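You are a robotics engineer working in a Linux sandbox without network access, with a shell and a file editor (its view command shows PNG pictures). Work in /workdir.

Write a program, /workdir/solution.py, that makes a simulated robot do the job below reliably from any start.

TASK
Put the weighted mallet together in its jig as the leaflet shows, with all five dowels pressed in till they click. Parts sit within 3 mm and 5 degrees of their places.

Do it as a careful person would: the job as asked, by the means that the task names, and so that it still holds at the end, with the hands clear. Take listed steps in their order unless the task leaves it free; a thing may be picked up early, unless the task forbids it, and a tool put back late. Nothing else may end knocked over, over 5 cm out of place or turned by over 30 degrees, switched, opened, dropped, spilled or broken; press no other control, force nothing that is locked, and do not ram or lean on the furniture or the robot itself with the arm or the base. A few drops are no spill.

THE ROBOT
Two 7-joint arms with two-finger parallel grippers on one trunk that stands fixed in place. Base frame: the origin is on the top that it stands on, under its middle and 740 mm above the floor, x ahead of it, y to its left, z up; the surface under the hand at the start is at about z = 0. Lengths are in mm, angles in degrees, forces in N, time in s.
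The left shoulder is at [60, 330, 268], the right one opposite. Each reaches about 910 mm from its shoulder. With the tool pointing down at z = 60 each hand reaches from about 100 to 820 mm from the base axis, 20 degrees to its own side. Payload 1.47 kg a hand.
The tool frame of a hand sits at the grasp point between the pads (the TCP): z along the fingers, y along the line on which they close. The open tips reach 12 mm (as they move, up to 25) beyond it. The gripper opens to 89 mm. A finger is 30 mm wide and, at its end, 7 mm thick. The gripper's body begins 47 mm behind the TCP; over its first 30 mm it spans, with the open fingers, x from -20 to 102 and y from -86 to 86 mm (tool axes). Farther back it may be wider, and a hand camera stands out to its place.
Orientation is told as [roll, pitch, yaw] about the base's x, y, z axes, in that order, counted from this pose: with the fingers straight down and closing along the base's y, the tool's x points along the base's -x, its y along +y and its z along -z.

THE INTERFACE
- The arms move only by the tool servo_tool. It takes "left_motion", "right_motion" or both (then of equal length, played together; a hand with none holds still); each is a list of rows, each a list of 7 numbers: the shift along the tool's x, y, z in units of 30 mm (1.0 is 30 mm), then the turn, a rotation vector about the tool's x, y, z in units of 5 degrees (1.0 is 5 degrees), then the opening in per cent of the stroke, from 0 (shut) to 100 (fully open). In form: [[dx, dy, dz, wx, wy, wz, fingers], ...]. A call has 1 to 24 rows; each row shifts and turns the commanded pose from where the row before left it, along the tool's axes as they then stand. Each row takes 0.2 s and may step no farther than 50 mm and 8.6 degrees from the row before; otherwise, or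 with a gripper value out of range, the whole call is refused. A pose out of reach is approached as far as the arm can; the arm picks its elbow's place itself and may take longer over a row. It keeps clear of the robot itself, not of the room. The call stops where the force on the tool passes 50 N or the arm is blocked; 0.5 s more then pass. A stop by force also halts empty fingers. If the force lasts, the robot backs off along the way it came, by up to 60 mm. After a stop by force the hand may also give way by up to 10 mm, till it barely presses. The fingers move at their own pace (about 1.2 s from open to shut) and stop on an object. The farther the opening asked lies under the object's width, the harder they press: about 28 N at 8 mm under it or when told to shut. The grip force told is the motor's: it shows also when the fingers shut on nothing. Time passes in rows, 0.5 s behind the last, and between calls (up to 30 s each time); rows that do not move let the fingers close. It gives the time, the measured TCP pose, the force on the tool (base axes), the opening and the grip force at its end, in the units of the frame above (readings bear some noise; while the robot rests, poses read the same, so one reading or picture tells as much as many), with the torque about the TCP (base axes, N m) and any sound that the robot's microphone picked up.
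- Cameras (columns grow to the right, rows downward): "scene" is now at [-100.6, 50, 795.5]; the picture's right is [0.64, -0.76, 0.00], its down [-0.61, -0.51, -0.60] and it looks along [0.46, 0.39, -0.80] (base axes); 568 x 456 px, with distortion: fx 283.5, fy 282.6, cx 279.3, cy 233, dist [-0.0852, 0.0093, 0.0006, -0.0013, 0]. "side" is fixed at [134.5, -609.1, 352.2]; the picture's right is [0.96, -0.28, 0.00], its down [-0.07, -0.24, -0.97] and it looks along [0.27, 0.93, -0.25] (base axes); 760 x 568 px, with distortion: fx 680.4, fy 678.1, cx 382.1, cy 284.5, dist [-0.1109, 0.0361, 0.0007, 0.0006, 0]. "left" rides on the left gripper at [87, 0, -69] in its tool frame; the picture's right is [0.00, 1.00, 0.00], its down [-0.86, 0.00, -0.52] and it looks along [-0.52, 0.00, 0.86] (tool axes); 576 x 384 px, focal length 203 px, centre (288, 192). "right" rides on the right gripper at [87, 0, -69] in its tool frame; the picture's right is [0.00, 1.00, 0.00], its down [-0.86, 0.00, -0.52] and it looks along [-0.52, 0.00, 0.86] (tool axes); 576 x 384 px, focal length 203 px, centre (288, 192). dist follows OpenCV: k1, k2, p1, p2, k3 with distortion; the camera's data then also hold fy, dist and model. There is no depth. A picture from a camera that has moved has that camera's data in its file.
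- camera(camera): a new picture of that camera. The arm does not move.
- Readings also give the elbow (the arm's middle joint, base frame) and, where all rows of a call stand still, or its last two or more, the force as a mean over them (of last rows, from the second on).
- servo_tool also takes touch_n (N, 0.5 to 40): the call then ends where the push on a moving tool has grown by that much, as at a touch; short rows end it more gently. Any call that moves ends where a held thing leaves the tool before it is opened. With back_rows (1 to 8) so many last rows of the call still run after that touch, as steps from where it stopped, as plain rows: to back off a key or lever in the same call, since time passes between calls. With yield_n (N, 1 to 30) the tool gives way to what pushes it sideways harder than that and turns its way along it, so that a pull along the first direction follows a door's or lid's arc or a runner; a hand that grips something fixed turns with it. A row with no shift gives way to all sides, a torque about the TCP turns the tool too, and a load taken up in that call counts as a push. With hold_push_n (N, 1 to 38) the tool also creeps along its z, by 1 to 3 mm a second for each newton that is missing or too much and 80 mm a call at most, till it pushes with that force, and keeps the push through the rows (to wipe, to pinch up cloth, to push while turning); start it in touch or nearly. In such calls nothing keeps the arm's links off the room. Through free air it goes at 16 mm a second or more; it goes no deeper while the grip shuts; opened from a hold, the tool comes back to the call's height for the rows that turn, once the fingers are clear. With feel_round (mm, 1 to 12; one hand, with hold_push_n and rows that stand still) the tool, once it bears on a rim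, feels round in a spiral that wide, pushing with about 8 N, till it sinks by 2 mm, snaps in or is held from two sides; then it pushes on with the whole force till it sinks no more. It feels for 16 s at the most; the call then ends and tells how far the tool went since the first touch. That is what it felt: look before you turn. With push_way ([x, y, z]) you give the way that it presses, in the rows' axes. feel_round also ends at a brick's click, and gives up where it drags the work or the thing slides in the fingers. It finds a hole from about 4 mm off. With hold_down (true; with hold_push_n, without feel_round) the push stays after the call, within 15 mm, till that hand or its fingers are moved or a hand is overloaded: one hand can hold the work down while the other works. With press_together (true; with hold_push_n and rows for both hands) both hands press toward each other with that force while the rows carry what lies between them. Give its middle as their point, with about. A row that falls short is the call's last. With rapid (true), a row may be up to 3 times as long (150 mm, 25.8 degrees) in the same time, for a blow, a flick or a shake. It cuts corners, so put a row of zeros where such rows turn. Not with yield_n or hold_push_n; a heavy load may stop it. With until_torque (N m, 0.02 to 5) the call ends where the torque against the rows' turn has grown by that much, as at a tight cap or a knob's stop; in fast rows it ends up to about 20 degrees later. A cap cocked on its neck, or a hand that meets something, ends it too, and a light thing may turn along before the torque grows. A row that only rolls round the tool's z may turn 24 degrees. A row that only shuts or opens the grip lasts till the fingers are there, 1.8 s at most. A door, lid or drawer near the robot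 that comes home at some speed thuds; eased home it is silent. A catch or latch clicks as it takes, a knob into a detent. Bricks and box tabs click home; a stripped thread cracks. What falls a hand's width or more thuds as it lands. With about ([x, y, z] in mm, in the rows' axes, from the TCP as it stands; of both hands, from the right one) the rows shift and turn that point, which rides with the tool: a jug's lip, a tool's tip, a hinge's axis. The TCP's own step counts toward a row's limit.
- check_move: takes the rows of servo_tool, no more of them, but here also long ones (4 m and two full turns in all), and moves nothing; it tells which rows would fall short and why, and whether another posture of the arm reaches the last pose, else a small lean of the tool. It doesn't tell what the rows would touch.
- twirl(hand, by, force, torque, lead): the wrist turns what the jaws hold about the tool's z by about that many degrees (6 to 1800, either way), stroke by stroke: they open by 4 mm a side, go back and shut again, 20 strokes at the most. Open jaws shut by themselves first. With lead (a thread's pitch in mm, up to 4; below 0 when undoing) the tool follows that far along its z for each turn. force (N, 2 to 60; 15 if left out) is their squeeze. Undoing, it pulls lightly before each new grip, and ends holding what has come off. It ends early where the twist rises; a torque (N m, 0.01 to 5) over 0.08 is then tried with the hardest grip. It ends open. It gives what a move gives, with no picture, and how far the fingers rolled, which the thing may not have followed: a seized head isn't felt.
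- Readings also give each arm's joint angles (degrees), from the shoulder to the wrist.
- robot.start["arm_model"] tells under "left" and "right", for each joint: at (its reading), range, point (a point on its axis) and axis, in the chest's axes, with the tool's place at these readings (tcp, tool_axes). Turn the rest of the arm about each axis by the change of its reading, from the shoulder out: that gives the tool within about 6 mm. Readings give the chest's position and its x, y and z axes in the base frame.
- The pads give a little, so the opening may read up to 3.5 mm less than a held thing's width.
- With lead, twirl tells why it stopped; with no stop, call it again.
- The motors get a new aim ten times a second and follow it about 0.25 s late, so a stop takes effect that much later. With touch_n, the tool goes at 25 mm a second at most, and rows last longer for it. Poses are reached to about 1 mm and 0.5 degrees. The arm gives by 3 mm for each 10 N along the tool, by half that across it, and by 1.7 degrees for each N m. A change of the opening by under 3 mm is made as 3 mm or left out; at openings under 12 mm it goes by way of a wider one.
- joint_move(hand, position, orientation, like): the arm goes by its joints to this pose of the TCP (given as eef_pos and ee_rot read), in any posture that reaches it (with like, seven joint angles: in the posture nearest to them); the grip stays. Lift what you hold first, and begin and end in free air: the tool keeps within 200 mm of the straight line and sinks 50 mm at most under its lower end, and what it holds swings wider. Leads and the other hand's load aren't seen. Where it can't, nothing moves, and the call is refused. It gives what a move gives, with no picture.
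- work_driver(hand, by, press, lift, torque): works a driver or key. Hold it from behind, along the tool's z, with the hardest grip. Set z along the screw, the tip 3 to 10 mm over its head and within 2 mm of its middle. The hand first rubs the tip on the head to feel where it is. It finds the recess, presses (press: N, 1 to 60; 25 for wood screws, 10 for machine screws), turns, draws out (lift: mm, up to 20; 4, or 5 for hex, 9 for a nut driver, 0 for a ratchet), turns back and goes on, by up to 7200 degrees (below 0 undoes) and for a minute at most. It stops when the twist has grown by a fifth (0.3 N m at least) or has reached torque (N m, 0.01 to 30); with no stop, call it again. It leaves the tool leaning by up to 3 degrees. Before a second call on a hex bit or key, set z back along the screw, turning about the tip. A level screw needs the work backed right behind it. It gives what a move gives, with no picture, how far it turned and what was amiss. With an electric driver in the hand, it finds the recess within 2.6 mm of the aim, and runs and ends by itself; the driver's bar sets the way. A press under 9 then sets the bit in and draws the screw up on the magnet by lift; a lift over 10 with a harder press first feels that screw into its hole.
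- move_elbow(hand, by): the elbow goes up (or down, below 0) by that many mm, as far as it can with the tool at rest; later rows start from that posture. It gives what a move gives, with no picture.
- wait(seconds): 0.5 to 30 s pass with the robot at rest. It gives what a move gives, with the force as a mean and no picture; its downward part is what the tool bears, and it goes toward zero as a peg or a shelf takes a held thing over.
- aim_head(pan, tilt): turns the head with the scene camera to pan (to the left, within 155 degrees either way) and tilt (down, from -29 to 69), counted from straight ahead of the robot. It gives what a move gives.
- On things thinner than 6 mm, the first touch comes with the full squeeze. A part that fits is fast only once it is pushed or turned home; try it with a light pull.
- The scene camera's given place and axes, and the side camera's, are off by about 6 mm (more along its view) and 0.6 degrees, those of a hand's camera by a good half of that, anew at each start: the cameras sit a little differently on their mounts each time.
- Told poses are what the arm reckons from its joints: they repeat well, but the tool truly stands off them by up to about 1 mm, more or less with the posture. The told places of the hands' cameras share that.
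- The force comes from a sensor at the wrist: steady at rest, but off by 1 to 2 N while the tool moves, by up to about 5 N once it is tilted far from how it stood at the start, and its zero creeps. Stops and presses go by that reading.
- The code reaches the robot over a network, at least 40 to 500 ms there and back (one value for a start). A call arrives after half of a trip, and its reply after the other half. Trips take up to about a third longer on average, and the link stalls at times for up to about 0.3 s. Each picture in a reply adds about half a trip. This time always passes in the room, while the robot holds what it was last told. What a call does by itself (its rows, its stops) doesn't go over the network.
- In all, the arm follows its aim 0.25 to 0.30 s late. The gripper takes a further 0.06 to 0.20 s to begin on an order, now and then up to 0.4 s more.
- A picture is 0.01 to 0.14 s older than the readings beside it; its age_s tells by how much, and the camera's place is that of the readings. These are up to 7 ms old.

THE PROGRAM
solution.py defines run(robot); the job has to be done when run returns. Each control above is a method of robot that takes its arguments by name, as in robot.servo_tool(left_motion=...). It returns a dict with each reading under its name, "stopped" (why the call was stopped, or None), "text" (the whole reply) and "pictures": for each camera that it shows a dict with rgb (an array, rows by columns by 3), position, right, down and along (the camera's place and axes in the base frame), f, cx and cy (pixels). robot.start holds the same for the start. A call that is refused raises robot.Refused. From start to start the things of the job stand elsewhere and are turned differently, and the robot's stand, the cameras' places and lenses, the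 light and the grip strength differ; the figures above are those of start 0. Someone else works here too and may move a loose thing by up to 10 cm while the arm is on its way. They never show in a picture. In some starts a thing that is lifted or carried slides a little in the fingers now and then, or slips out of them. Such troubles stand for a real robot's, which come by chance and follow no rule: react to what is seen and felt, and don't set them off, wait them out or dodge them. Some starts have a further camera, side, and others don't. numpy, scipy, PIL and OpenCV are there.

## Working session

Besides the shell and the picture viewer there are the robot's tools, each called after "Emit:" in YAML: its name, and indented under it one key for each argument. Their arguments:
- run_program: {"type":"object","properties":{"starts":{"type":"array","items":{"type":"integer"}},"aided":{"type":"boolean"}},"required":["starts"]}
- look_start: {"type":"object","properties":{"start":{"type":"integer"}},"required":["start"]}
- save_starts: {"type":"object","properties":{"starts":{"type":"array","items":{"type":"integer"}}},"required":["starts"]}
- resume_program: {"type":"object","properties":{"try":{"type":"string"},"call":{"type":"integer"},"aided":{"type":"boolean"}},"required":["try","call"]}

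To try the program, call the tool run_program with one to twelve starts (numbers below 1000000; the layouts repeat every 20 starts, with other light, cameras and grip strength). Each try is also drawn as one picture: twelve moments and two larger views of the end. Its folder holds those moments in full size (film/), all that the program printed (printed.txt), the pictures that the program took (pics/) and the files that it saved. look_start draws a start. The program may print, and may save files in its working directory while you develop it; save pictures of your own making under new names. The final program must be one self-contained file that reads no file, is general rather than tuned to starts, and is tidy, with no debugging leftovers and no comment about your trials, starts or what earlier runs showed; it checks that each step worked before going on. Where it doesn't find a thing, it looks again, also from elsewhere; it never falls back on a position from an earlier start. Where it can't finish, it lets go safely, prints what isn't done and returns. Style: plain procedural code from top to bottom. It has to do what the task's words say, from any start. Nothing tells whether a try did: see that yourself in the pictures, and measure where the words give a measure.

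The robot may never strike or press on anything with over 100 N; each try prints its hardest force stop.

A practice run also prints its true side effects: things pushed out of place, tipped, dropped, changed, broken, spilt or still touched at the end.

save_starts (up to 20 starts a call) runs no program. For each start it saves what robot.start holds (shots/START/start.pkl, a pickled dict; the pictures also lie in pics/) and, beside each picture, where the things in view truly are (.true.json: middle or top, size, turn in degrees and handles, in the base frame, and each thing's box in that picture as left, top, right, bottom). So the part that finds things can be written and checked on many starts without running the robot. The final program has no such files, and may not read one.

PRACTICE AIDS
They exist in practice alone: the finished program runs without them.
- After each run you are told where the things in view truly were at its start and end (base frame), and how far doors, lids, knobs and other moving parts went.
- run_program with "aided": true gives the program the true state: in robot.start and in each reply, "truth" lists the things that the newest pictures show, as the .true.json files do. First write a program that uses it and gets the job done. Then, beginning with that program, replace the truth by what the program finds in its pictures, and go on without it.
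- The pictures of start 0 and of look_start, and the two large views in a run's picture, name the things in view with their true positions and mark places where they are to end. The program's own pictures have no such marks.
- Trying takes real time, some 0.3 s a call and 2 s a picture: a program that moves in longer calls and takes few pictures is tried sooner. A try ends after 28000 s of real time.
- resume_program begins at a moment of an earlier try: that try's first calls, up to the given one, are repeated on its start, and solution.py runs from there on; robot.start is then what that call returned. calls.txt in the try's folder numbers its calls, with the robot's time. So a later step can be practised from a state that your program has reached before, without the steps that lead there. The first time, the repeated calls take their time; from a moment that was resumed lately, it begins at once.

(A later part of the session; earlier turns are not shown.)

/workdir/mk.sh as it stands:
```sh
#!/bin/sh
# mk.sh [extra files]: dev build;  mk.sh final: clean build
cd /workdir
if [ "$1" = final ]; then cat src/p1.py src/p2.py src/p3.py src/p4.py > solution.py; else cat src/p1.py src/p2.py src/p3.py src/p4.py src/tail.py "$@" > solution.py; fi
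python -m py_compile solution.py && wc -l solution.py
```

Emit:
run_program:
  starts: [2015,2018,731]

```text
start 2015: the program ran to its end; ended at 751 s after 460 calls; force stops 0; side effects: none; picture: runs/037_start2015/film.png
truly, at the start (base frame, mm): marked cheek middle [234.0, 378.0, 9.0], turned 179.0 degrees; mallet handle middle [310.0, 248.0, 11.0], turned -89.0 degrees; red cheek middle [387.0, 368.0, 9.0], turned 82.0 degrees; core block middle [285.0, -201.0, 11.0], turned -9.0 degrees; brass weight middle [179.0, -200.0, 11.0], turned -156.0 degrees; core block middle [398.0, -153.0, 11.0], turned 124.0 degrees; brass weight middle [149.0, -103.0, 11.0], turned -163.0 degrees; dowel middle [258.0, -38.0, 31.0], turned -90.0 degrees; dowel middle [294.0, -82.0, 31.0], turned -90.0 degrees; dowel middle [330.0, -38.0, 31.0], turned -90.0 degrees; dowel middle [366.0, -82.0, 31.0], turned -90.0 degrees; dowel middle [402.0, -38.0, 31.0], turned -90.0 degrees; leaflet middle [619.0, 117.0, 133.0], turned -89.0 degrees; vice screw middle [326.0, -301.0, 18.0], turned -89.0 degrees; vice screw middle [326.0, -371.0, 18.0], turned -91.0 degrees; vice screw middle [326.0, -436.0, 18.0], turned -88.0 degrees
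truly, at the end (base frame, mm): marked cheek middle [415.0, 101.0, 17.0], turned -90.0 degrees; mallet handle middle [321.0, 100.0, 37.0], turned -90.0 degrees; red cheek middle [415.0, 100.0, 57.0], turned 90.0 degrees; core block middle [416.0, 141.0, 37.0], turned 90.0 degrees; brass weight middle [414.0, 59.0, 37.0], turned -167.0 degrees; core block middle [415.0, 59.0, 37.0], turned -90.0 degrees; brass weight middle [416.0, 141.0, 37.0], turned -171.0 degrees; dowel middle [396.0, 141.0, 40.0], turned -85.0 degrees; dowel middle [396.0, 59.0, 38.0], turned -82.0 degrees; dowel middle [415.0, 100.0, 39.0], turned -91.0 degrees; dowel middle [435.0, 141.0, 38.0], turned -86.0 degrees; dowel middle [435.0, 59.0, 39.0], turned -84.0 degrees; leaflet middle [619.0, 117.0, 133.0], turned -89.0 degrees; vice screw middle [326.0, -436.0, 18.0], turned -88.0 degrees; vice screw middle [326.0, -371.0, 18.0], turned -91.0 degrees; vice screw middle [326.0, -301.0, 18.0], turned -89.0 degrees
Trying again, as the fingers did not get down to the marked cheek.
The mallet is put together.
END [751s] real 396 looks 65

start 2018: the program ran to its end; ended at 936 s after 497 calls; force stops 0; side effects: none; picture: runs/037_start2018/film.png
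truly, at the start (base frame, mm): marked cheek middle [153.0, 143.0, 9.0], turned -102.0 degrees; mallet handle middle [377.0, 252.0, 11.0], turned -95.0 degrees; red cheek middle [450.0, 376.0, 9.0], turned -107.0 degrees; core block middle [155.0, -202.0, 11.0], turned -126.0 degrees; brass weight middle [210.0, -118.0, 11.0], turned -37.0 degrees; core block middle [457.0, -201.0, 11.0], turned 72.0 degrees; brass weight middle [632.0, -208.0, 11.0], turned -33.0 degrees; dowel middle [308.0, -38.0, 31.0], turned -90.0 degrees; dowel middle [344.0, -82.0, 31.0], turned -90.0 degrees; dowel middle [380.0, -38.0, 31.0], turned -90.0 degrees; dowel middle [416.0, -82.0, 31.0], turned -90.0 degrees; dowel middle [452.0, -38.0, 31.0], turned -90.0 degrees; vice screw middle [376.0, -301.0, 18.0], turned -89.0 degrees; leaflet middle [659.0, 133.0, 133.0], turned -96.0 degrees; vice screw middle [376.0, -371.0, 18.0], turned -91.0 degrees; vice screw middle [376.0, -436.0, 18.0], turned -88.0 degrees
truly, at the end (base frame, mm): marked cheek middle [466.0, 101.0, 17.0], turned -90.0 degrees; mallet handle middle [372.0, 100.0, 37.0], turned -90.0 degrees; red cheek middle [466.0, 100.0, 57.0], turned 90.0 degrees; core block middle [466.0, 142.0, 37.0], turned -90.0 degrees; brass weight middle [466.0, 143.0, 37.0], turned -31.0 degrees; core block middle [466.0, 60.0, 37.0], turned 90.0 degrees; brass weight middle [467.0, 60.0, 37.0], turned -36.0 degrees; dowel middle [446.0, 142.0, 39.0], turned -90.0 degrees; dowel middle [446.0, 60.0, 39.0], turned -89.0 degrees; dowel middle [466.0, 101.0, 38.0], turned -81.0 degrees; dowel middle [485.0, 141.0, 39.0], turned -90.0 degrees; dowel middle [485.0, 60.0, 39.0], turned -83.0 degrees; leaflet middle [659.0, 133.0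, 133.0], turned -96.0 degrees; vice screw middle [376.0, -436.0, 18.0], turned -88.0 degrees; vice screw middle [376.0, -371.0, 18.0], turned -91.0 degrees; vice screw middle [376.0, -301.0, 18.0], turned -89.0 degrees
Trying again, as the fingers did not close on the weight.
The mallet is put together.
END [936s] real 487 looks 69

start 731: the program ran to its end; ended at 737 s after 481 calls; force stops 0; side effects: none; picture: runs/037_start731/film.png
truly, at the start (base frame, mm): marked cheek middle [174.0, 608.0, 9.0], turned 135.0 degrees; mallet handle middle [393.0, 511.0, 11.0], turned -102.0 degrees; red cheek middle [446.0, 664.0, 9.0], turned 130.0 degrees; core block middle [185.0, 236.0, 11.0], turned 16.0 degrees; brass weight middle [433.0, 97.0, 11.0], turned 23.0 degrees; core block middle [571.0, 101.0, 11.0], turned 58.0 degrees; brass weight middle [270.0, 237.0, 11.0], turned -111.0 degrees; dowel middle [308.0, 212.0, 31.0], turned -90.0 degrees; dowel middle [344.0, 168.0, 31.0], turned -90.0 degrees; dowel middle [380.0, 212.0, 31.0], turned -90.0 degrees; dowel middle [416.0, 168.0, 31.0], turned -90.0 degrees; dowel middle [452.0, 212.0, 31.0], turned -90.0 degrees; vice screw middle [376.0, -51.0, 18.0], turned -89.0 degrees; vice screw middle [376.0, -121.0, 18.0], turned -91.0 degrees; leaflet middle [664.0, 427.0, 133.0], turned -86.0 degrees; vice screw middle [376.0, -186.0, 18.0], turned -88.0 degrees
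truly, at the end (base frame, mm): marked cheek middle [465.0, 349.0, 17.0], turned -90.0 degrees; mallet handle middle [371.0, 349.0, 37.0], turned -90.0 degrees; red cheek middle [465.0, 350.0, 57.0], turned -90.0 degrees; core block middle [465.0, 391.0, 37.0], turned 90.0 degrees; brass weight middle [465.0, 308.0, 37.0], turned 24.0 degrees; core block middle [465.0, 308.0, 37.0], turned 90.0 degrees; brass weight middle [466.0, 391.0, 37.0], turned -109.0 degrees; dowel middle [446.0, 391.0, 39.0], turned -89.0 degrees; dowel middle [446.0, 309.0, 39.0], turned -87.0 degrees; dowel middle [465.0, 350.0, 39.0], turned -87.0 degrees; dowel middle [485.0, 391.0, 39.0], turned -87.0 degrees; dowel middle [485.0, 309.0, 39.0], turned -89.0 degrees; leaflet middle [664.0, 427.0, 133.0], turned -86.0 degrees; padauk socket knob middle [365.0, -532.0, 17.0], turned -68.0 degrees; vice screw middle [376.0, -186.0, 18.0], turned -88.0 degrees; walnut socket knob middle [365.0, -668.0, 17.0], turned -79.0 degrees
The mallet is put together.
END [737s] real 403 looks 64
```

```bash
cd /workdir && grep -n -A22 "^STEP ('marked" runs/037_start2015/log.txt | cut -c1-230; sed -n 30,45p runs/036_start2005/calls.txt 2>/dev/null| tr '\n' ';'
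```

```text
35:STEP ('marked cheek', 0, 0) [60s] real 60
36-    look 8 line_up_over [80s]
37-  confirm True [0.91, 0.91, 0.87] marked cheek [234.4, 378.2, 9.0] yaw 89.0 tilt 0.0
38-  pick left final head -1 tilt 10 w 58.0+12 tcp [0.0, -1.1, 29.4]
39-    servo [234.9, 377.9, 38.6] aim [235.5, 377.8, 29.3] F [0.0, 0.0, 1.0] gap 69.9  stopped in row 12 (left hand): the force on the tool changed by as muc
40-Trying again, as the fingers did not get down to the marked cheek.
41-    look 9 line_up_over [94s]
42-  confirm True [0.89, 0.4, 0.38] marked cheek [226.4, 318.7, 9.0] yaw 82.3 tilt 0.0
43-  planning took 8
44-    look 10 line_up_over [105s]
45-  confirm True [0.9, 0.9, 0.86] marked cheek [226.5, 318.9, 9.0] yaw 82.2 tilt 0.0
46-  planning took 7
47-  pick left spare [305.0, 100.0, 16.0] head -8 tilt 12 w 58.0+11 tcp [0.0, -1.3, 26.8]
48-    servo [306.5, 99.7, 42.7] aim [306.0, 100.2, 39.8] F [-0.3, 0.2, -0.2] gap 58.0  stopped in row 12 (left hand): the force on the tool changed by as muc
49-    look 11 line_up_over [141s]
50-  confirm True [0.87, 0.87, 0.0] marked cheek [304.2, 100.0, 25.0] yaw 89.9 tilt 0.0
51-  pick left final head -0 tilt 0 w 58.0+12 tcp [0.0, 0.0, 27.1]
52-    look 12 aim_at [154s]
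53-  grip 0.75 d [-0.5, -0.0, 0.7] rot [0.0, 0.0, 0.0] reg [-0.1, 0.1, -0.3] marked cheek [414.6, 99.8, 90.2] yaw 179.8 tilt 0.2
54-    look 13 aim_at [159s]
55-  grip 0.72 d [0.1, -0.0, -0.1] rot [0.0, 0.1, -0.0] reg [-0.0, -0.0, -0.1] marked cheek [414.6, 100.0, 33.0] yaw -179.8 tilt 0.3
56-  lowered True height 3.5 (release 4, entry 8)
57-    look 14 inspect [170s]
```

```bash
cd /workdir && python mkres.py 037_start2015 8 && ./mk.sh src/x_res.py
```

```text
resume at call 32
1866 solution.py
```

Emit:
resume_program:
  try: "036_start2015"
  call: 37

```text
start 2015: the program ran to its end; ended at 797 s after 430 calls; force stops 0; side effects: none; picture: runs/038_start2015/film.png
truly, at the start (base frame, mm): marked cheek middle [234.0, 378.0, 9.0], turned 179.0 degrees; mallet handle middle [310.0, 248.0, 11.0], turned -89.0 degrees; red cheek middle [387.0, 368.0, 9.0], turned 82.0 degrees; core block middle [285.0, -201.0, 11.0], turned -9.0 degrees; brass weight middle [179.0, -200.0, 11.0], turned -156.0 degrees; core block middle [398.0, -153.0, 11.0], turned 124.0 degrees; brass weight middle [149.0, -103.0, 11.0], turned -163.0 degrees; dowel middle [258.0, -38.0, 31.0], turned -90.0 degrees; dowel middle [294.0, -82.0, 31.0], turned -90.0 degrees; dowel middle [330.0, -38.0, 31.0], turned -90.0 degrees; dowel middle [366.0, -82.0, 31.0], turned -90.0 degrees; dowel middle [402.0, -38.0, 31.0], turned -90.0 degrees; leaflet middle [619.0, 117.0, 133.0], turned -89.0 degrees; vice screw middle [326.0, -301.0, 18.0], turned -89.0 degrees; vice screw middle [326.0, -371.0, 18.0], turned -91.0 degrees; vice screw middle [326.0, -436.0, 18.0], turned -88.0 degrees
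truly, at the end (base frame, mm): marked cheek middle [415.0, 100.0, 17.0], turned -90.0 degrees; mallet handle middle [320.0, 100.0, 37.0], turned -90.0 degrees; red cheek middle [415.0, 100.0, 57.0], turned 90.0 degrees; core block middle [415.0, 141.0, 37.0], turned 90.0 degrees; brass weight middle [415.0, 60.0, 37.0], turned -154.0 degrees; core block middle [415.0, 59.0, 37.0], turned -90.0 degrees; brass weight middle [414.0, 141.0, 37.0], turned -170.0 degrees; dowel middle [395.0, 141.0, 39.0], turned -90.0 degrees; dowel middle [395.0, 59.0, 38.0], turned -87.0 degrees; dowel middle [415.0, 100.0, 39.0], turned -90.0 degrees; dowel middle [435.0, 141.0, 39.0], turned -80.0 degrees; dowel middle [434.0, 59.0, 38.0], turned -88.0 degrees; leaflet middle [619.0, 117.0, 133.0], turned -89.0 degrees; vice screw middle [326.0, -436.0, 18.0], turned -88.0 degrees; vice screw middle [326.0, -371.0, 18.0], turned -91.0 degrees; vice screw middle [326.0, -301.0, 18.0], turned -89.0 degrees
The rest: ['marked cheek', 'dowel', 'dowel', 'dowel', 'dowel', 'dowel', 'handle', 'block', 'block', 'weight', 'weight', 'red cheek']
The mallet is put together.
END [797s] real 351 looks 59
```

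```bash
cd /workdir && sed -n 1,32p runs/038_start2015/log.txt | cut -c1-210
```

```text
The rest: ['marked cheek', 'dowel', 'dowel', 'dowel', 'dowel', 'dowel', 'handle', 'block', 'block', 'weight', 'weight', 'red cheek']
STEP ('marked cheek', 0, 0) [96s] real 20
    look 1 line_up_over [99s]
  confirm True [0.67, 0.32, 0.16] marked cheek [190.7, 446.5, 9.0] yaw 89.8 tilt 0.0
  planning took 9
    jm left [470.0, 295.0, 285.0] like [-11.0, -39.0, 28.0, 158.0, 106.0, 5.0, 70.0] got [-11.0, -39.0, 28.0, 158.0, 107.0, 5.0, 69.0] 
    jm left [386.0, 253.0, 228.0] like [-10.0, -37.0, 43.0, 150.0, 161.0, -22.0, 110.0] got [-9.0, -36.0, 42.0, 150.0, 160.0, -22.0, 112.0] 
    jm left [191.0, 452.0, 111.0] like [-3.0, -23.0, 0.0, 166.0, 149.0, -41.0, 111.0] got [-4.0, -24.0, 0.0, 166.0, 149.0, -40.0, 110.0] 
    look 2 line_up_over [120s]
  confirm True [0.7, 0.7, 0.66] marked cheek [190.9, 445.9, 9.0] yaw 89.9 tilt 0.0
  planning took 7
  pick DRAG way [-0.0, -80.0, 0.0] twist 0 head -90 marked cheek [190.9, 445.9, 9.0] yaw 89.9 tilt 0.0
    servo [191.4, 451.8, 45.0] aim [191.5, 451.6, 41.9] F [-0.4, 0.0, 0.0] gap 0.0  stopped in row 12 (left hand): the force on the tool changed by as muc
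  seek marked cheek [190.9, 365.9, 9.0] yaw 89.9 tilt 0.0 [146s]
    jm left [348.0, 325.0, 135.0] like [8.0, -24.0, 29.0, 166.0, 127.0, -23.0, 81.0] got [9.0, -24.0, 29.0, 166.0, 126.0, -23.0, 82.0] 
    jm left [367.0, 162.0, 152.0] like [12.0, -29.0, 44.0, 168.0, 95.0, -4.0, 38.0] got [12.0, -29.0, 44.0, 168.0, 96.0, -4.0, 38.0] 
    look 3 look_at [159s]
    look 4 look_at [161s]
  anyhow 150 0.88 (2 views) marked cheek [207.4, 382.5, 9.0] yaw 81.7 tilt 0.0
  anyhow 150 0.45 (2 views) marked cheek [227.9, 379.5, 9.0] yaw 81.7 tilt 0.0
    look 5 look_at [174s]
    look 6 look_at [180s]
  anyhow 24 0.89 (2 views) marked cheek [207.2, 382.3, 9.0] yaw 81.6 tilt 0.0
  anyhow 24 0.43 (2 views) marked cheek [226.1, 379.5, 9.0] yaw 81.6 tilt 0.0
  seek found marked cheek [207.2, 382.3, 9.0] yaw 81.6 tilt 0.0
  planning took 8
    look 7 line_up_over [196s]
  confirm True [0.9, 0.9, 0.86] marked cheek [207.3, 382.5, 9.0] yaw 81.6 tilt 0.0
  pick left final head -8 tilt 10 w 58.0+12 tcp [0.0, -22.5, 29.4]
    look 8 aim_at [214s]
  grip 0.87 d [0.6, -0.0, 0.2] rot [0.1, -0.1, -0.0] reg [-0.2, 0.0, -0.1] marked cheek [414.4, 101.0, 91.1] yaw 179.8 tilt 0.1
    look 9 aim_at [219s]
```

```bash
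cd /workdir && ./mk.sh && cp -r src bak/src_i
```

```text
1845 solution.py
```

Emit:
run_program:
  starts: [2115,2113,2110,2116,2105,2118,2117,2101,2104,2114,2119,2100]

```text
start 2115: the program ran to its end; ended at 696 s after 430 calls; force stops 0; side effects: none; picture: runs/039_start2115/film.png
truly, at the start (base frame, mm): marked cheek middle [234.0, 378.0, 9.0], turned 179.0 degrees; mallet handle middle [310.0, 248.0, 11.0], turned -89.0 degrees; red cheek middle [387.0, 368.0, 9.0], turned 82.0 degrees; core block middle [285.0, -201.0, 11.0], turned -9.0 degrees; brass weight middle [179.0, -200.0, 11.0], turned -156.0 degrees; core block middle [398.0, -153.0, 11.0], turned 124.0 degrees; brass weight middle [149.0, -103.0, 11.0], turned -163.0 degrees; dowel middle [258.0, -38.0, 31.0], turned -90.0 degrees; dowel middle [294.0, -82.0, 31.0], turned -90.0 degrees; dowel middle [330.0, -38.0, 31.0], turned -90.0 degrees; dowel middle [366.0, -82.0, 31.0], turned -90.0 degrees; dowel middle [402.0, -38.0, 31.0], turned -90.0 degrees; leaflet middle [619.0, 117.0, 133.0], turned -89.0 degrees; vice screw middle [326.0, -301.0, 18.0], turned -89.0 degrees; vice screw middle [326.0, -371.0, 18.0], turned -91.0 degrees; vice screw middle [326.0, -436.0, 18.0], turned -88.0 degrees
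truly, at the end (base frame, mm): marked cheek middle [414.0, 101.0, 17.0], turned -90.0 degrees; mallet handle middle [320.0, 100.0, 37.0], turned -90.0 degrees; red cheek middle [415.0, 101.0, 57.0], turned 90.0 degrees; core block middle [414.0, 142.0, 37.0], turned 90.0 degrees; brass weight middle [415.0, 61.0, 37.0], turned -153.0 degrees; core block middle [415.0, 60.0, 37.0], turned -90.0 degrees; brass weight middle [414.0, 141.0, 37.0], turned -171.0 degrees; dowel middle [395.0, 142.0, 39.0], turned -91.0 degrees; dowel middle [395.0, 60.0, 38.0], turned -82.0 degrees; dowel middle [414.0, 101.0, 38.0], turned -90.0 degrees; dowel middle [434.0, 142.0, 39.0], turned -79.0 degrees; dowel middle [434.0, 60.0, 38.0], turned -81.0 degrees; leaflet middle [619.0, 117.0, 133.0], turned -89.0 degrees; vice screw middle [326.0, -436.0, 18.0], turned -88.0 degrees; vice screw middle [326.0, -371.0, 18.0], turned -91.0 degrees; vice screw middle [326.0, -301.0, 18.0], turned -89.0 degrees
The mallet is put together.
END [696s] real 622 looks 62

start 2113: the program ran to its end; ended at 1022 s after 542 calls; force stops 0; side effects: none; picture: runs/039_start2113/film.png
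truly, at the start (base frame, mm): marked cheek middle [247.0, 364.0, 9.0], turned -82.0 degrees; mallet handle middle [306.0, 241.0, 11.0], turned -89.0 degrees; red cheek middle [463.0, 385.0, 9.0], turned -163.0 degrees; core block middle [132.0, -4.0, 11.0], turned -144.0 degrees; brass weight middle [512.0, -186.0, 11.0], turned 65.0 degrees; core block middle [417.0, -209.0, 11.0], turned 116.0 degrees; brass weight middle [166.0, -256.0, 11.0], turned 8.0 degrees; dowel middle [258.0, -38.0, 31.0], turned -90.0 degrees; dowel middle [294.0, -82.0, 31.0], turned -90.0 degrees; dowel middle [330.0, -38.0, 31.0], turned -90.0 degrees; dowel middle [366.0, -82.0, 31.0], turned -90.0 degrees; dowel middle [402.0, -38.0, 31.0], turned -90.0 degrees; leaflet middle [615.0, 82.0, 133.0], turned -90.0 degrees; vice screw middle [326.0, -301.0, 18.0], turned -89.0 degrees; vice screw middle [326.0, -371.0, 18.0], turned -91.0 degrees; vice screw middle [326.0, -436.0, 18.0], turned -88.0 degrees
truly, at the end (base frame, mm): marked cheek middle [415.0, 100.0, 17.0], turned 90.0 degrees; mallet handle middle [320.0, 99.0, 37.0], turned -90.0 degrees; red cheek middle [415.0, 100.0, 57.0], turned -90.0 degrees; core block middle [415.0, 141.0, 37.0], turned -90.0 degrees; brass weight middle [414.0, 59.0, 37.0], turned 63.0 degrees; core block middle [415.0, 58.0, 37.0], turned -90.0 degrees; brass weight middle [415.0, 141.0, 37.0], turned -32.0 degrees; dowel middle [395.0, 141.0, 39.0], turned -87.0 degrees; dowel middle [395.0, 59.0, 39.0], turned -90.0 degrees; dowel middle [415.0, 100.0, 39.0], turned -90.0 degrees; dowel middle [434.0, 141.0, 38.0], turned -84.0 degrees; dowel middle [434.0, 59.0, 38.0], turned -87.0 degrees; leaflet middle [615.0, 82.0, 133.0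], turned -90.0 degrees; vice screw middle [326.0, -436.0, 18.0], turned -88.0 degrees; vice screw middle [326.0, -371.0, 18.0], turned -91.0 degrees; vice screw middle [326.0, -301.0, 18.0], turned -89.0 degrees
Trying again, as the fingers did not get down to the red cheek.
The mallet is put together.
END [1022s] real 829 looks 73

start 2110: the program ran to its end; ended at 779 s after 494 calls; force stops 0; side effects: none; picture: runs/039_start2110/film.png
truly, at the start (base frame, mm): marked cheek middle [179.0, 460.0, 9.0], turned 136.0 degrees; mallet handle middle [337.0, 290.0, 11.0], turned -96.0 degrees; red cheek middle [422.0, 415.0, 9.0], turned 172.0 degrees; core block middle [177.0, 19.0, 11.0], turned -156.0 degrees; brass weight middle [255.0, -14.0, 11.0], turned -154.0 degrees; core block middle [399.0, -130.0, 11.0], turned -163.0 degrees; brass weight middle [334.0, 52.0, 11.0], turned 176.0 degrees; dowel middle [308.0, 12.0, 31.0], turned -90.0 degrees; dowel middle [344.0, -32.0, 31.0], turned -90.0 degrees; dowel middle [380.0, 12.0, 31.0], turned -90.0 degrees; dowel middle [416.0, -32.0, 31.0], turned -90.0 degrees; dowel middle [452.0, 12.0, 31.0], turned -90.0 degrees; leaflet middle [658.0, 231.0, 133.0], turned -86.0 degrees; vice screw middle [376.0, -251.0, 18.0], turned -89.0 degrees; vice screw middle [376.0, -321.0, 18.0], turned -91.0 degrees
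truly, at the end (base frame, mm): marked cheek middle [465.0, 150.0, 17.0], turned -90.0 degrees; mallet handle middle [371.0, 150.0, 37.0], turned -90.0 degrees; red cheek middle [465.0, 151.0, 57.0], turned -90.0 degrees; core block middle [466.0, 191.0, 37.0], turned -91.0 degrees; brass weight middle [466.0, 191.0, 37.0], turned -151.0 degrees; core block middle [466.0, 109.0, 37.0], turned -90.0 degrees; brass weight middle [466.0, 108.0, 37.0], turned -95.0 degrees; dowel middle [446.0, 191.0, 38.0], turned -86.0 degrees; dowel middle [446.0, 109.0, 39.0], turned -90.0 degrees; dowel middle [465.0, 150.0, 39.0], turned -90.0 degrees; dowel middle [485.0, 191.0, 39.0], turned -90.0 degrees; dowel middle [485.0, 109.0, 39.0], turned -85.0 degrees; leaflet middle [658.0, 231.0, 133.0], turned -86.0 degrees; vice screw middle [376.0, -386.0, 18.0], turned -88.0 degrees; vice screw middle [376.0, -321.0, 18.0], turned -91.0 degrees; vice screw middle [376.0, -251.0, 18.0], turned -89.0 degrees
The mallet is put together.
END [779s] real 647 looks 66

start 2116: the program ran to its end; ended at 807 s after 507 calls; force stops 0; side effects: none; picture: runs/039_start2116/film.png
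truly, at the start (base frame, mm): marked cheek middle [215.0, 410.0, 9.0], turned -17.0 degrees; mallet handle middle [422.0, 311.0, 11.0], turned -96.0 degrees; red cheek middle [424.0, 424.0, 9.0], turned 85.0 degrees; core block middle [151.0, -7.0, 11.0], turned -90.0 degrees; brass weight middle [257.0, -38.0, 11.0], turned -91.0 degrees; core block middle [189.0, -235.0, 11.0], turned 49.0 degrees; brass weight middle [435.0, -130.0, 11.0], turned 142.0 degrees; dowel middle [308.0, 12.0, 31.0], turned -90.0 degrees; dowel middle [344.0, -32.0, 31.0], turned -90.0 degrees; dowel middle [380.0, 12.0, 31.0], turned -90.0 degrees; dowel middle [416.0, -32.0, 31.0], turned -90.0 degrees; dowel middle [452.0, 12.0, 31.0], turned -90.0 degrees; leaflet middle [673.0, 87.0, 133.0], turned -88.0 degrees; vice screw middle [376.0, -251.0, 18.0], turned -89.0 degrees; vice screw middle [376.0, -321.0, 18.0], turned -91.0 degrees; vice screw middle [376.0, -386.0, 18.0], turned -88.0 degrees
truly, at the end (base frame, mm): marked cheek middle [465.0, 150.0, 17.0], turned 90.0 degrees; mallet handle middle [370.0, 149.0, 37.0], turned -90.0 degrees; red cheek middle [465.0, 150.0, 57.0], turned 90.0 degrees; core block middle [464.0, 191.0, 37.0], turned -90.0 degrees; brass weight middle [464.0, 191.0, 37.0], turned -92.0 degrees; core block middle [465.0, 109.0, 37.0], turned 90.0 degrees; brass weight middle [465.0, 109.0, 37.0], turned 150.0 degrees; dowel middle [445.0, 191.0, 38.0], turned -81.0 degrees; dowel middle [445.0, 109.0, 39.0], turned -90.0 degrees; dowel middle [465.0, 150.0, 39.0], turned -90.0 degrees; dowel middle [484.0, 191.0, 39.0], turned -89.0 degrees; dowel middle [484.0, 109.0, 38.0], turned -83.0 degrees; leaflet middle [673.0, 87.0, 133.0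], turned -88.0 degrees; vice screw middle [376.0, -386.0, 18.0], turned -88.0 degrees; vice screw middle [376.0, -321.0, 18.0], turned -91.0 degrees; vice screw middle [376.0, -251.0, 18.0], turned -89.0 degrees
Trying again, as the fingers did not close on the block.
The mallet is put together.
END [807s] real 737 looks 67

start 2105: the program ran to its end; ended at 2090 s after 624 calls; force stops 0; side effects: none; picture: runs/039_start2105/film.png
truly, at the start (base frame, mm): marked cheek middle [213.0, 362.0, 9.0], turned -54.0 degrees; mallet handle middle [329.0, 242.0, 11.0], turned -93.0 degrees; red cheek middle [449.0, 376.0, 9.0], turned -90.0 degrees; core block middle [98.0, -188.0, 11.0], turned 160.0 degrees; brass weight middle [461.0, -37.0, 11.0], turned 1.0 degrees; core block middle [538.0, -184.0, 11.0], turned -159.0 degrees; brass weight middle [437.0, -109.0, 11.0], turned -121.0 degrees; dowel middle [258.0, -38.0, 31.0], turned -90.0 degrees; dowel middle [294.0, -82.0, 31.0], turned -90.0 degrees; dowel middle [330.0, -38.0, 31.0], turned -90.0 degrees; dowel middle [366.0, -82.0, 31.0], turned -90.0 degrees; dowel middle [402.0, -38.0, 31.0], turned -90.0 degrees; leaflet middle [601.0, 84.0, 133.0], turned -93.0 degrees; vice screw middle [326.0, -301.0, 18.0], turned -89.0 degrees; vice screw middle [326.0, -371.0, 18.0], turned -91.0 degrees; vice screw middle [326.0, -436.0, 18.0], turned -88.0 degrees
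truly, at the end (base frame, mm): marked cheek middle [135.0, 416.0, 9.0], turned -53.0 degrees; mallet handle middle [329.0, 242.0, 11.0], turned -93.0 degrees; red cheek middle [449.0, 376.0, 9.0], turned -90.0 degrees; core block middle [98.0, -188.0, 11.0], turned 160.0 degrees; brass weight middle [461.0, -37.0, 11.0], turned 1.0 degrees; core block middle [538.0, -184.0, 11.0], turned -159.0 degrees; brass weight middle [437.0, -109.0, 11.0], turned -121.0 degrees; dowel middle [258.0, -38.0, 31.0], turned -90.0 degrees; dowel middle [294.0, -82.0, 31.0], turned -90.0 degrees; dowel middle [330.0, -38.0, 31.0], turned -90.0 degrees; dowel middle [366.0, -82.0, 31.0], turned -90.0 degrees; dowel middle [402.0, -38.0, 31.0], turned -90.0 degrees; vice screw middle [326.0, -436.0, 18.0], turned -88.0 degrees; vice screw middle [326.0, -371.0, 18.0], turned -91.0 degrees; vice screw middle [326.0, -301.0, 18.0], turned -89.0 degrees; leaflet middle [624.0, -610.0, 133.0], turned -90.0 degrees
Trying again, as the fingers did not get down to the marked cheek.
Trying again, as there is no way to take hold of the marked cheek.
Trying again, as there is no way to take hold of the marked cheek.
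Trying again, as there is no way to take hold of the marked cheek.
Trying again, as there is no way to take hold of the marked cheek.
Trying again, as there is no way to take hold of the marked cheek.
Trying again, as there is no way to take hold of the marked cheek.
Trying again, as there is no way to take hold of the marked cheek.
Trying again, as there is no way to take hold of the marked cheek.
Trying again, as there is no way to take hold of the marked cheek.
Trying again, as there is no way to take hold of the marked cheek.
Trying again, as there is no way to take hold of the marked cheek.
Trying again, as there is no way to take hold of the marked cheek.
Trying again, as there is no way to take hold of the marked cheek.
Trying again, as there is no way to take hold of the marked cheek.
Trying again, as there is no way to take hold of the marked cheek.
Giving up, as the marked cheek could not be put in its place. Not in place: marked cheek, dowel, dowel, dowel, dowel, dowel, handle, block, block, weight, weight, red cheek
END [2089s] real 2550 looks 158

start 2118: the program ran to its end; ended at 911 s after 540 calls; force stops 0; side effects: none; picture: runs/039_start2118/film.png
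truly, at the start (base frame, mm): marked cheek middle [153.0, 143.0, 9.0], turned -102.0 degrees; mallet handle middle [377.0, 252.0, 11.0], turned -95.0 degrees; red cheek middle [450.0, 376.0, 9.0], turned -107.0 degrees; core block middle [155.0, -202.0, 11.0], turned -126.0 degrees; brass weight middle [210.0, -118.0, 11.0], turned -36.0 degrees; core block middle [457.0, -201.0, 11.0], turned 72.0 degrees; brass weight middle [632.0, -207.0, 11.0], turned -33.0 degrees; dowel middle [308.0, -38.0, 31.0], turned -90.0 degrees; dowel middle [344.0, -82.0, 31.0], turned -90.0 degrees; dowel middle [380.0, -38.0, 31.0], turned -90.0 degrees; dowel middle [416.0, -82.0, 31.0], turned -90.0 degrees; dowel middle [452.0, -38.0, 31.0], turned -90.0 degrees; leaflet middle [659.0, 134.0, 133.0], turned -96.0 degrees; vice screw middle [376.0, -301.0, 18.0], turned -89.0 degrees; vice screw middle [376.0, -371.0, 18.0], turned -91.0 degrees; vice screw middle [376.0, -436.0, 18.0], turned -88.0 degrees
truly, at the end (base frame, mm): marked cheek middle [466.0, 100.0, 17.0], turned -90.0 degrees; mallet handle middle [371.0, 100.0, 37.0], turned -90.0 degrees; red cheek middle [465.0, 101.0, 57.0], turned 90.0 degrees; core block middle [466.0, 141.0, 37.0], turned -91.0 degrees; brass weight middle [466.0, 141.0, 37.0], turned -32.0 degrees; core block middle [466.0, 59.0, 37.0], turned 90.0 degrees; brass weight middle [466.0, 58.0, 37.0], turned -36.0 degrees; dowel middle [446.0, 141.0, 38.0], turned -84.0 degrees; dowel middle [446.0, 59.0, 39.0], turned -90.0 degrees; dowel middle [466.0, 100.0, 38.0], turned -82.0 degrees; dowel middle [485.0, 141.0, 39.0], turned -92.0 degrees; dowel middle [485.0, 59.0, 39.0], turned -75.0 degrees; leaflet middle [659.0, 134.0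, 133.0], turned -96.0 degrees; vice screw middle [376.0, -436.0, 18.0], turned -88.0 degrees; vice screw middle [376.0, -371.0, 18.0], turned -91.0 degrees; vice screw middle [376.0, -301.0, 18.0], turned -89.0 degrees
Trying again, as the marked cheek slipped out of the fingers.
The mallet is put together.
END [912s] real 792 looks 77

start 2117: the program ran to its end; ended at 927 s after 539 calls; force stops 0; side effects: none; picture: runs/039_start2117/film.png
truly, at the start (base frame, mm): marked cheek middle [255.0, 324.0, 9.0], turned -14.0 degrees; mallet handle middle [371.0, 225.0, 11.0], turned -91.0 degrees; red cheek middle [398.0, 391.0, 9.0], turned -94.0 degrees; core block middle [187.0, -119.0, 11.0], turned -16.0 degrees; brass weight middle [440.0, -164.0, 11.0], turned -64.0 degrees; core block middle [567.0, -138.0, 11.0], turned 83.0 degrees; brass weight middle [123.0, -19.0, 11.0], turned 51.0 degrees; dowel middle [308.0, -38.0, 31.0], turned -90.0 degrees; dowel middle [344.0, -82.0, 31.0], turned -90.0 degrees; dowel middle [380.0, -38.0, 31.0], turned -90.0 degrees; dowel middle [416.0, -82.0, 31.0], turned -90.0 degrees; dowel middle [452.0, -38.0, 31.0], turned -90.0 degrees; vice screw middle [376.0, -301.0, 18.0], turned -89.0 degrees; leaflet middle [672.0, 131.0, 133.0], turned -90.0 degrees; vice screw middle [376.0, -371.0, 18.0], turned -91.0 degrees; vice screw middle [376.0, -436.0, 18.0], turned -88.0 degrees
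truly, at the end (base frame, mm): marked cheek middle [464.0, 99.0, 17.0], turned 90.0 degrees; mallet handle middle [370.0, 100.0, 37.0], turned -91.0 degrees; red cheek middle [464.0, 98.0, 57.0], turned -89.0 degrees; core block middle [464.0, 140.0, 37.0], turned 91.0 degrees; brass weight middle [465.0, 58.0, 37.0], turned -53.0 degrees; core block middle [465.0, 58.0, 37.0], turned 90.0 degrees; brass weight middle [464.0, 140.0, 37.0], turned 59.0 degrees; dowel middle [444.0, 140.0, 39.0], turned -89.0 degrees; dowel middle [445.0, 58.0, 39.0], turned -87.0 degrees; dowel middle [464.0, 99.0, 39.0], turned -78.0 degrees; dowel middle [483.0, 140.0, 39.0], turned -82.0 degrees; dowel middle [484.0, 58.0, 39.0], turned -81.0 degrees; leaflet middle [672.0, 131.0, 133.0], turned -90.0 degrees; vice screw middle [376.0, -436.0, 18.0], turned -88.0 degrees; vice screw middle [376.0, -371.0, 18.0], turned -91.0 degrees; vice screw middle [376.0, -301.0, 18.0], turned -89.0 degrees
Trying again, as the marked cheek slipped out of the fingers.
Trying again, as the fingers did not get down to the red cheek.
The mallet is put together.
END [927s] real 786 looks 78

start 2101: the program ran to its end; ended at 793 s after 502 calls; force stops 0; side effects: none; picture: runs/039_start2101/film.png
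truly, at the start (base frame, mm): marked cheek middle [256.0, 422.0, 9.0], turned -132.0 degrees; mallet handle middle [348.0, 282.0, 11.0], turned -91.0 degrees; red cheek middle [411.0, 411.0, 9.0], turned -54.0 degrees; core block middle [209.0, -153.0, 11.0], turned -171.0 degrees; brass weight middle [369.0, -91.0, 11.0], turned 90.0 degrees; core block middle [233.0, 0.0, 11.0], turned 3.0 degrees; brass weight middle [366.0, -155.0, 11.0], turned 89.0 degrees; dowel middle [308.0, 12.0, 31.0], turned -90.0 degrees; dowel middle [344.0, -32.0, 31.0], turned -90.0 degrees; dowel middle [380.0, 12.0, 31.0], turned -90.0 degrees; dowel middle [416.0, -32.0, 31.0], turned -90.0 degrees; dowel middle [452.0, 12.0, 31.0], turned -90.0 degrees; vice screw middle [376.0, -251.0, 18.0], turned -89.0 degrees; leaflet middle [669.0, 73.0, 133.0], turned -87.0 degrees; vice screw middle [376.0, -321.0, 18.0], turned -91.0 degrees; vice screw middle [376.0, -386.0, 18.0], turned -88.0 degrees
truly, at the end (base frame, mm): marked cheek middle [466.0, 150.0, 17.0], turned -90.0 degrees; mallet handle middle [371.0, 150.0, 37.0], turned -90.0 degrees; red cheek middle [466.0, 150.0, 57.0], turned 91.0 degrees; core block middle [466.0, 191.0, 37.0], turned -90.0 degrees; brass weight middle [465.0, 108.0, 37.0], turned 92.0 degrees; core block middle [465.0, 109.0, 37.0], turned 90.0 degrees; brass weight middle [466.0, 191.0, 37.0], turned 89.0 degrees; dowel middle [446.0, 191.0, 39.0], turned -85.0 degrees; dowel middle [446.0, 109.0, 39.0], turned -90.0 degrees; dowel middle [466.0, 150.0, 39.0], turned -87.0 degrees; dowel middle [485.0, 191.0, 38.0], turned -82.0 degrees; dowel middle [485.0, 109.0, 39.0], turned -97.0 degrees; leaflet middle [669.0, 73.0, 133.0],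 turned -87.0 degrees; vice screw middle [376.0, -386.0, 18.0], turned -88.0 degrees; vice screw middle [376.0, -321.0, 18.0], turned -91.0 degrees; vice screw middle [376.0, -251.0, 18.0], turned -89.0 degrees
Trying again, as the red cheek slipped out of the fingers.
The mallet is put together.
END [793s] real 654 looks 74

start 2104: the program ran to its end; ended at 990 s after 579 calls; force stops 0; side effects: none; picture: runs/039_start2104/film.png
truly, at the start (base frame, mm): marked cheek middle [287.0, 393.0, 9.0], turned -144.0 degrees; mallet handle middle [347.0, 280.0, 11.0], turned -86.0 degrees; red cheek middle [443.0, 397.0, 9.0], turned -131.0 degrees; core block middle [246.0, -87.0, 11.0], turned 91.0 degrees; brass weight middle [80.0, -61.0, 11.0], turned 179.0 degrees; core block middle [520.0, -142.0, 11.0], turned -114.0 degrees; brass weight middle [165.0, -65.0, 11.0], turned 107.0 degrees; dowel middle [308.0, 12.0, 31.0], turned -90.0 degrees; dowel middle [344.0, -32.0, 31.0], turned -90.0 degrees; dowel middle [380.0, 12.0, 31.0], turned -90.0 degrees; dowel middle [416.0, -32.0, 31.0], turned -90.0 degrees; dowel middle [452.0, 12.0, 31.0], turned -90.0 degrees; leaflet middle [656.0, 132.0, 133.0], turned -92.0 degrees; vice screw middle [376.0, -251.0, 18.0], turned -89.0 degrees; vice screw middle [376.0, -321.0, 18.0], turned -91.0 degrees
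truly, at the end (base frame, mm): marked cheek middle [465.0, 149.0, 17.0], turned -90.0 degrees; mallet handle middle [371.0, 150.0, 37.0], turned -90.0 degrees; red cheek middle [465.0, 150.0, 57.0], turned -90.0 degrees; core block middle [466.0, 191.0, 37.0], turned -90.0 degrees; brass weight middle [466.0, 191.0, 37.0], turned -179.0 degrees; core block middle [466.0, 109.0, 37.0], turned -90.0 degrees; brass weight middle [465.0, 108.0, 37.0], turned 78.0 degrees; dowel middle [446.0, 191.0, 39.0], turned -33.0 degrees; dowel middle [446.0, 109.0, 39.0], turned -89.0 degrees; dowel middle [465.0, 149.0, 39.0], turned -87.0 degrees; dowel middle [485.0, 190.0, 39.0], turned -90.0 degrees; dowel middle [485.0, 108.0, 39.0], turned -88.0 degrees; leaflet middle [656.0, 132.0, 133.0], turned -92.0 degrees; vice screw middle [376.0, -386.0, 18.0], turned -88.0 degrees; vice screw middle [376.0, -321.0, 18.0], turned -91.0 degrees; vice screw middle [376.0, -251.0, 18.0], turned -89.0 degrees
Trying again, as the dowel slipped out of the fingers.
Trying again, as the weight slipped out of the fingers.
Trying again, as the weight slipped out of the fingers.
The mallet is put together.
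END [990s] real 812 looks 83

start 2114: the program ran to its end; ended at 795 s after 510 calls; force stops 0; side effects: none; picture: runs/039_start2114/film.png
truly, at the start (base frame, mm): marked cheek middle [176.0, 264.0, 9.0], turned -105.0 degrees; mallet handle middle [459.0, 423.0, 11.0], turned -168.0 degrees; red cheek middle [282.0, 452.0, 9.0], turned 130.0 degrees; core block middle [177.0, -146.0, 11.0], turned 55.0 degrees; brass weight middle [525.0, -129.0, 11.0], turned 6.0 degrees; core block middle [524.0, 49.0, 11.0], turned -111.0 degrees; brass weight middle [183.0, 31.0, 11.0], turned -138.0 degrees; dowel middle [308.0, 62.0, 31.0], turned -90.0 degrees; dowel middle [344.0, 18.0, 31.0], turned -90.0 degrees; dowel middle [380.0, 62.0, 31.0], turned -90.0 degrees; dowel middle [416.0, 18.0, 31.0], turned -90.0 degrees; dowel middle [452.0, 62.0, 31.0], turned -90.0 degrees; vice screw middle [376.0, -201.0, 18.0], turned -89.0 degrees; vice screw middle [376.0, -271.0, 18.0], turned -91.0 degrees; vice screw middle [376.0, -336.0, 18.0], turned -88.0 degrees; leaflet middle [678.0, 189.0, 133.0], turned -89.0 degrees
truly, at the end (base frame, mm): marked cheek middle [466.0, 200.0, 17.0], turned -90.0 degrees; mallet handle middle [371.0, 200.0, 37.0], turned -90.0 degrees; red cheek middle [466.0, 200.0, 57.0], turned -92.0 degrees; core block middle [466.0, 241.0, 37.0], turned 89.0 degrees; brass weight middle [465.0, 159.0, 37.0], turned 14.0 degrees; core block middle [465.0, 159.0, 37.0], turned -91.0 degrees; brass weight middle [466.0, 241.0, 37.0], turned -140.0 degrees; dowel middle [447.0, 241.0, 39.0], turned -82.0 degrees; dowel middle [446.0, 159.0, 39.0], turned -82.0 degrees; dowel middle [466.0, 200.0, 39.0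], turned -87.0 degrees; dowel middle [486.0, 240.0, 39.0], turned -84.0 degrees; dowel middle [485.0, 158.0, 39.0], turned -86.0 degrees; leaflet middle [678.0, 189.0, 133.0], turned -89.0 degrees; vice screw middle [376.0, -336.0, 18.0], turned -88.0 degrees; vice screw middle [376.0, -271.0, 18.0], turned -91.0 degrees; vice screw middle [376.0, -201.0, 18.0], turned -89.0 degrees
Trying again, as the weight slipped out of the fingers.
The mallet is put together.
END [795s] real 678 looks 74

start 2119: the program ran to its end; ended at 829 s after 493 calls; force stops 0; side effects: none; picture: runs/039_start2119/film.png
truly, at the start (base frame, mm): marked cheek middle [171.0, 458.0, 9.0], turned 110.0 degrees; mallet handle middle [368.0, 357.0, 11.0], turned -97.0 degrees; red cheek middle [461.0, 496.0, 9.0], turned -26.0 degrees; core block middle [277.0, -49.0, 11.0], turned 85.0 degrees; brass weight middle [282.0, -134.0, 11.0], turned -51.0 degrees; core block middle [237.0, 32.0, 11.0], turned 178.0 degrees; brass weight middle [473.0, -82.0, 11.0], turned 125.0 degrees; dowel middle [308.0, 62.0, 31.0], turned -90.0 degrees; dowel middle [344.0, 18.0, 31.0], turned -90.0 degrees; dowel middle [380.0, 62.0, 31.0], turned -90.0 degrees; dowel middle [416.0, 18.0, 31.0], turned -90.0 degrees; dowel middle [452.0, 62.0, 31.0], turned -90.0 degrees; vice screw middle [376.0, -201.0, 18.0], turned -89.0 degrees; vice screw middle [376.0, -271.0, 18.0], turned -91.0 degrees; leaflet middle [647.0, 145.0, 133.0], turned -97.0 degrees; vice screw middle [376.0, -336.0, 18.0], turned -88.0 degrees
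truly, at the end (base frame, mm): marked cheek middle [465.0, 201.0, 17.0], turned -90.0 degrees; mallet handle middle [371.0, 201.0, 37.0], turned -90.0 degrees; red cheek middle [465.0, 201.0, 57.0], turned 90.0 degrees; core block middle [465.0, 160.0, 37.0], turned 90.0 degrees; brass weight middle [465.0, 242.0, 37.0], turned -57.0 degrees; core block middle [465.0, 242.0, 37.0], turned -90.0 degrees; brass weight middle [466.0, 159.0, 37.0], turned 123.0 degrees; dowel middle [446.0, 242.0, 39.0], turned -78.0 degrees; dowel middle [446.0, 160.0, 39.0], turned -88.0 degrees; dowel middle [465.0, 201.0, 39.0], turned -86.0 degrees; dowel middle [485.0, 242.0, 39.0], turned -78.0 degrees; dowel middle [485.0, 160.0, 39.0], turned -80.0 degrees; leaflet middle [647.0, 145.0, 133.0], turned -97.0 degrees; vice screw middle [376.0, -336.0, 18.0], turned -88.0 degrees; vice screw middle [376.0, -271.0, 18.0], turned -91.0 degrees; vice screw middle [376.0, -201.0, 18.0], turned -89.0 degrees
Trying again, as the fingers did not close on the block.
The mallet is put together.
END [829s] real 677 looks 66

start 2100: the program ran to its end; ended at 720 s after 474 calls; force stops 0; side effects: none; picture: runs/039_start2100/film.png
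truly, at the start (base frame, mm): marked cheek middle [168.0, 526.0, 9.0], turned 22.0 degrees; mallet handle middle [319.0, 396.0, 11.0], turned -91.0 degrees; red cheek middle [543.0, 465.0, 9.0], turned -174.0 degrees; core block middle [228.0, 48.0, 11.0], turned -129.0 degrees; brass weight middle [168.0, 139.0, 11.0], turned -4.0 degrees; core block middle [334.0, -29.0, 11.0], turned 80.0 degrees; brass weight middle [517.0, 70.0, 11.0], turned 36.0 degrees; dowel middle [308.0, 112.0, 31.0], turned -90.0 degrees; dowel middle [344.0, 68.0, 31.0], turned -90.0 degrees; dowel middle [380.0, 112.0, 31.0], turned -90.0 degrees; dowel middle [416.0, 68.0, 31.0], turned -90.0 degrees; dowel middle [452.0, 112.0, 31.0], turned -90.0 degrees; vice screw middle [376.0, -151.0, 18.0], turned -89.0 degrees; leaflet middle [669.0, 187.0, 133.0], turned -92.0 degrees; vice screw middle [376.0, -221.0, 18.0], turned -91.0 degrees
truly, at the end (base frame, mm): marked cheek middle [464.0, 250.0, 17.0], turned 90.0 degrees; mallet handle middle [370.0, 250.0, 37.0], turned -90.0 degrees; red cheek middle [465.0, 250.0, 57.0], turned -90.0 degrees; core block middle [465.0, 291.0, 37.0], turned -90.0 degrees; brass weight middle [465.0, 291.0, 37.0], turned -7.0 degrees; core block middle [465.0, 210.0, 37.0], turned 90.0 degrees; brass weight middle [465.0, 210.0, 37.0], turned 31.0 degrees; dowel middle [445.0, 291.0, 39.0], turned -85.0 degrees; dowel middle [445.0, 210.0, 39.0], turned -89.0 degrees; dowel middle [465.0, 250.0, 39.0], turned -86.0 degrees; dowel middle [484.0, 291.0, 39.0], turned -85.0 degrees; dowel middle [484.0, 209.0, 39.0], turned -90.0 degrees; leaflet middle [669.0, 187.0, 133.0], turned -92.0 degrees; vice screw middle [376.0, -286.0, 18.0],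 turned -88.0 degrees; vice screw middle [376.0, -221.0, 18.0], turned -91.0 degrees; padauk socket knob middle [365.0, -632.0, 17.0], turned -68.0 degrees
The mallet is put together.
END [720s] real 540 looks 67
```

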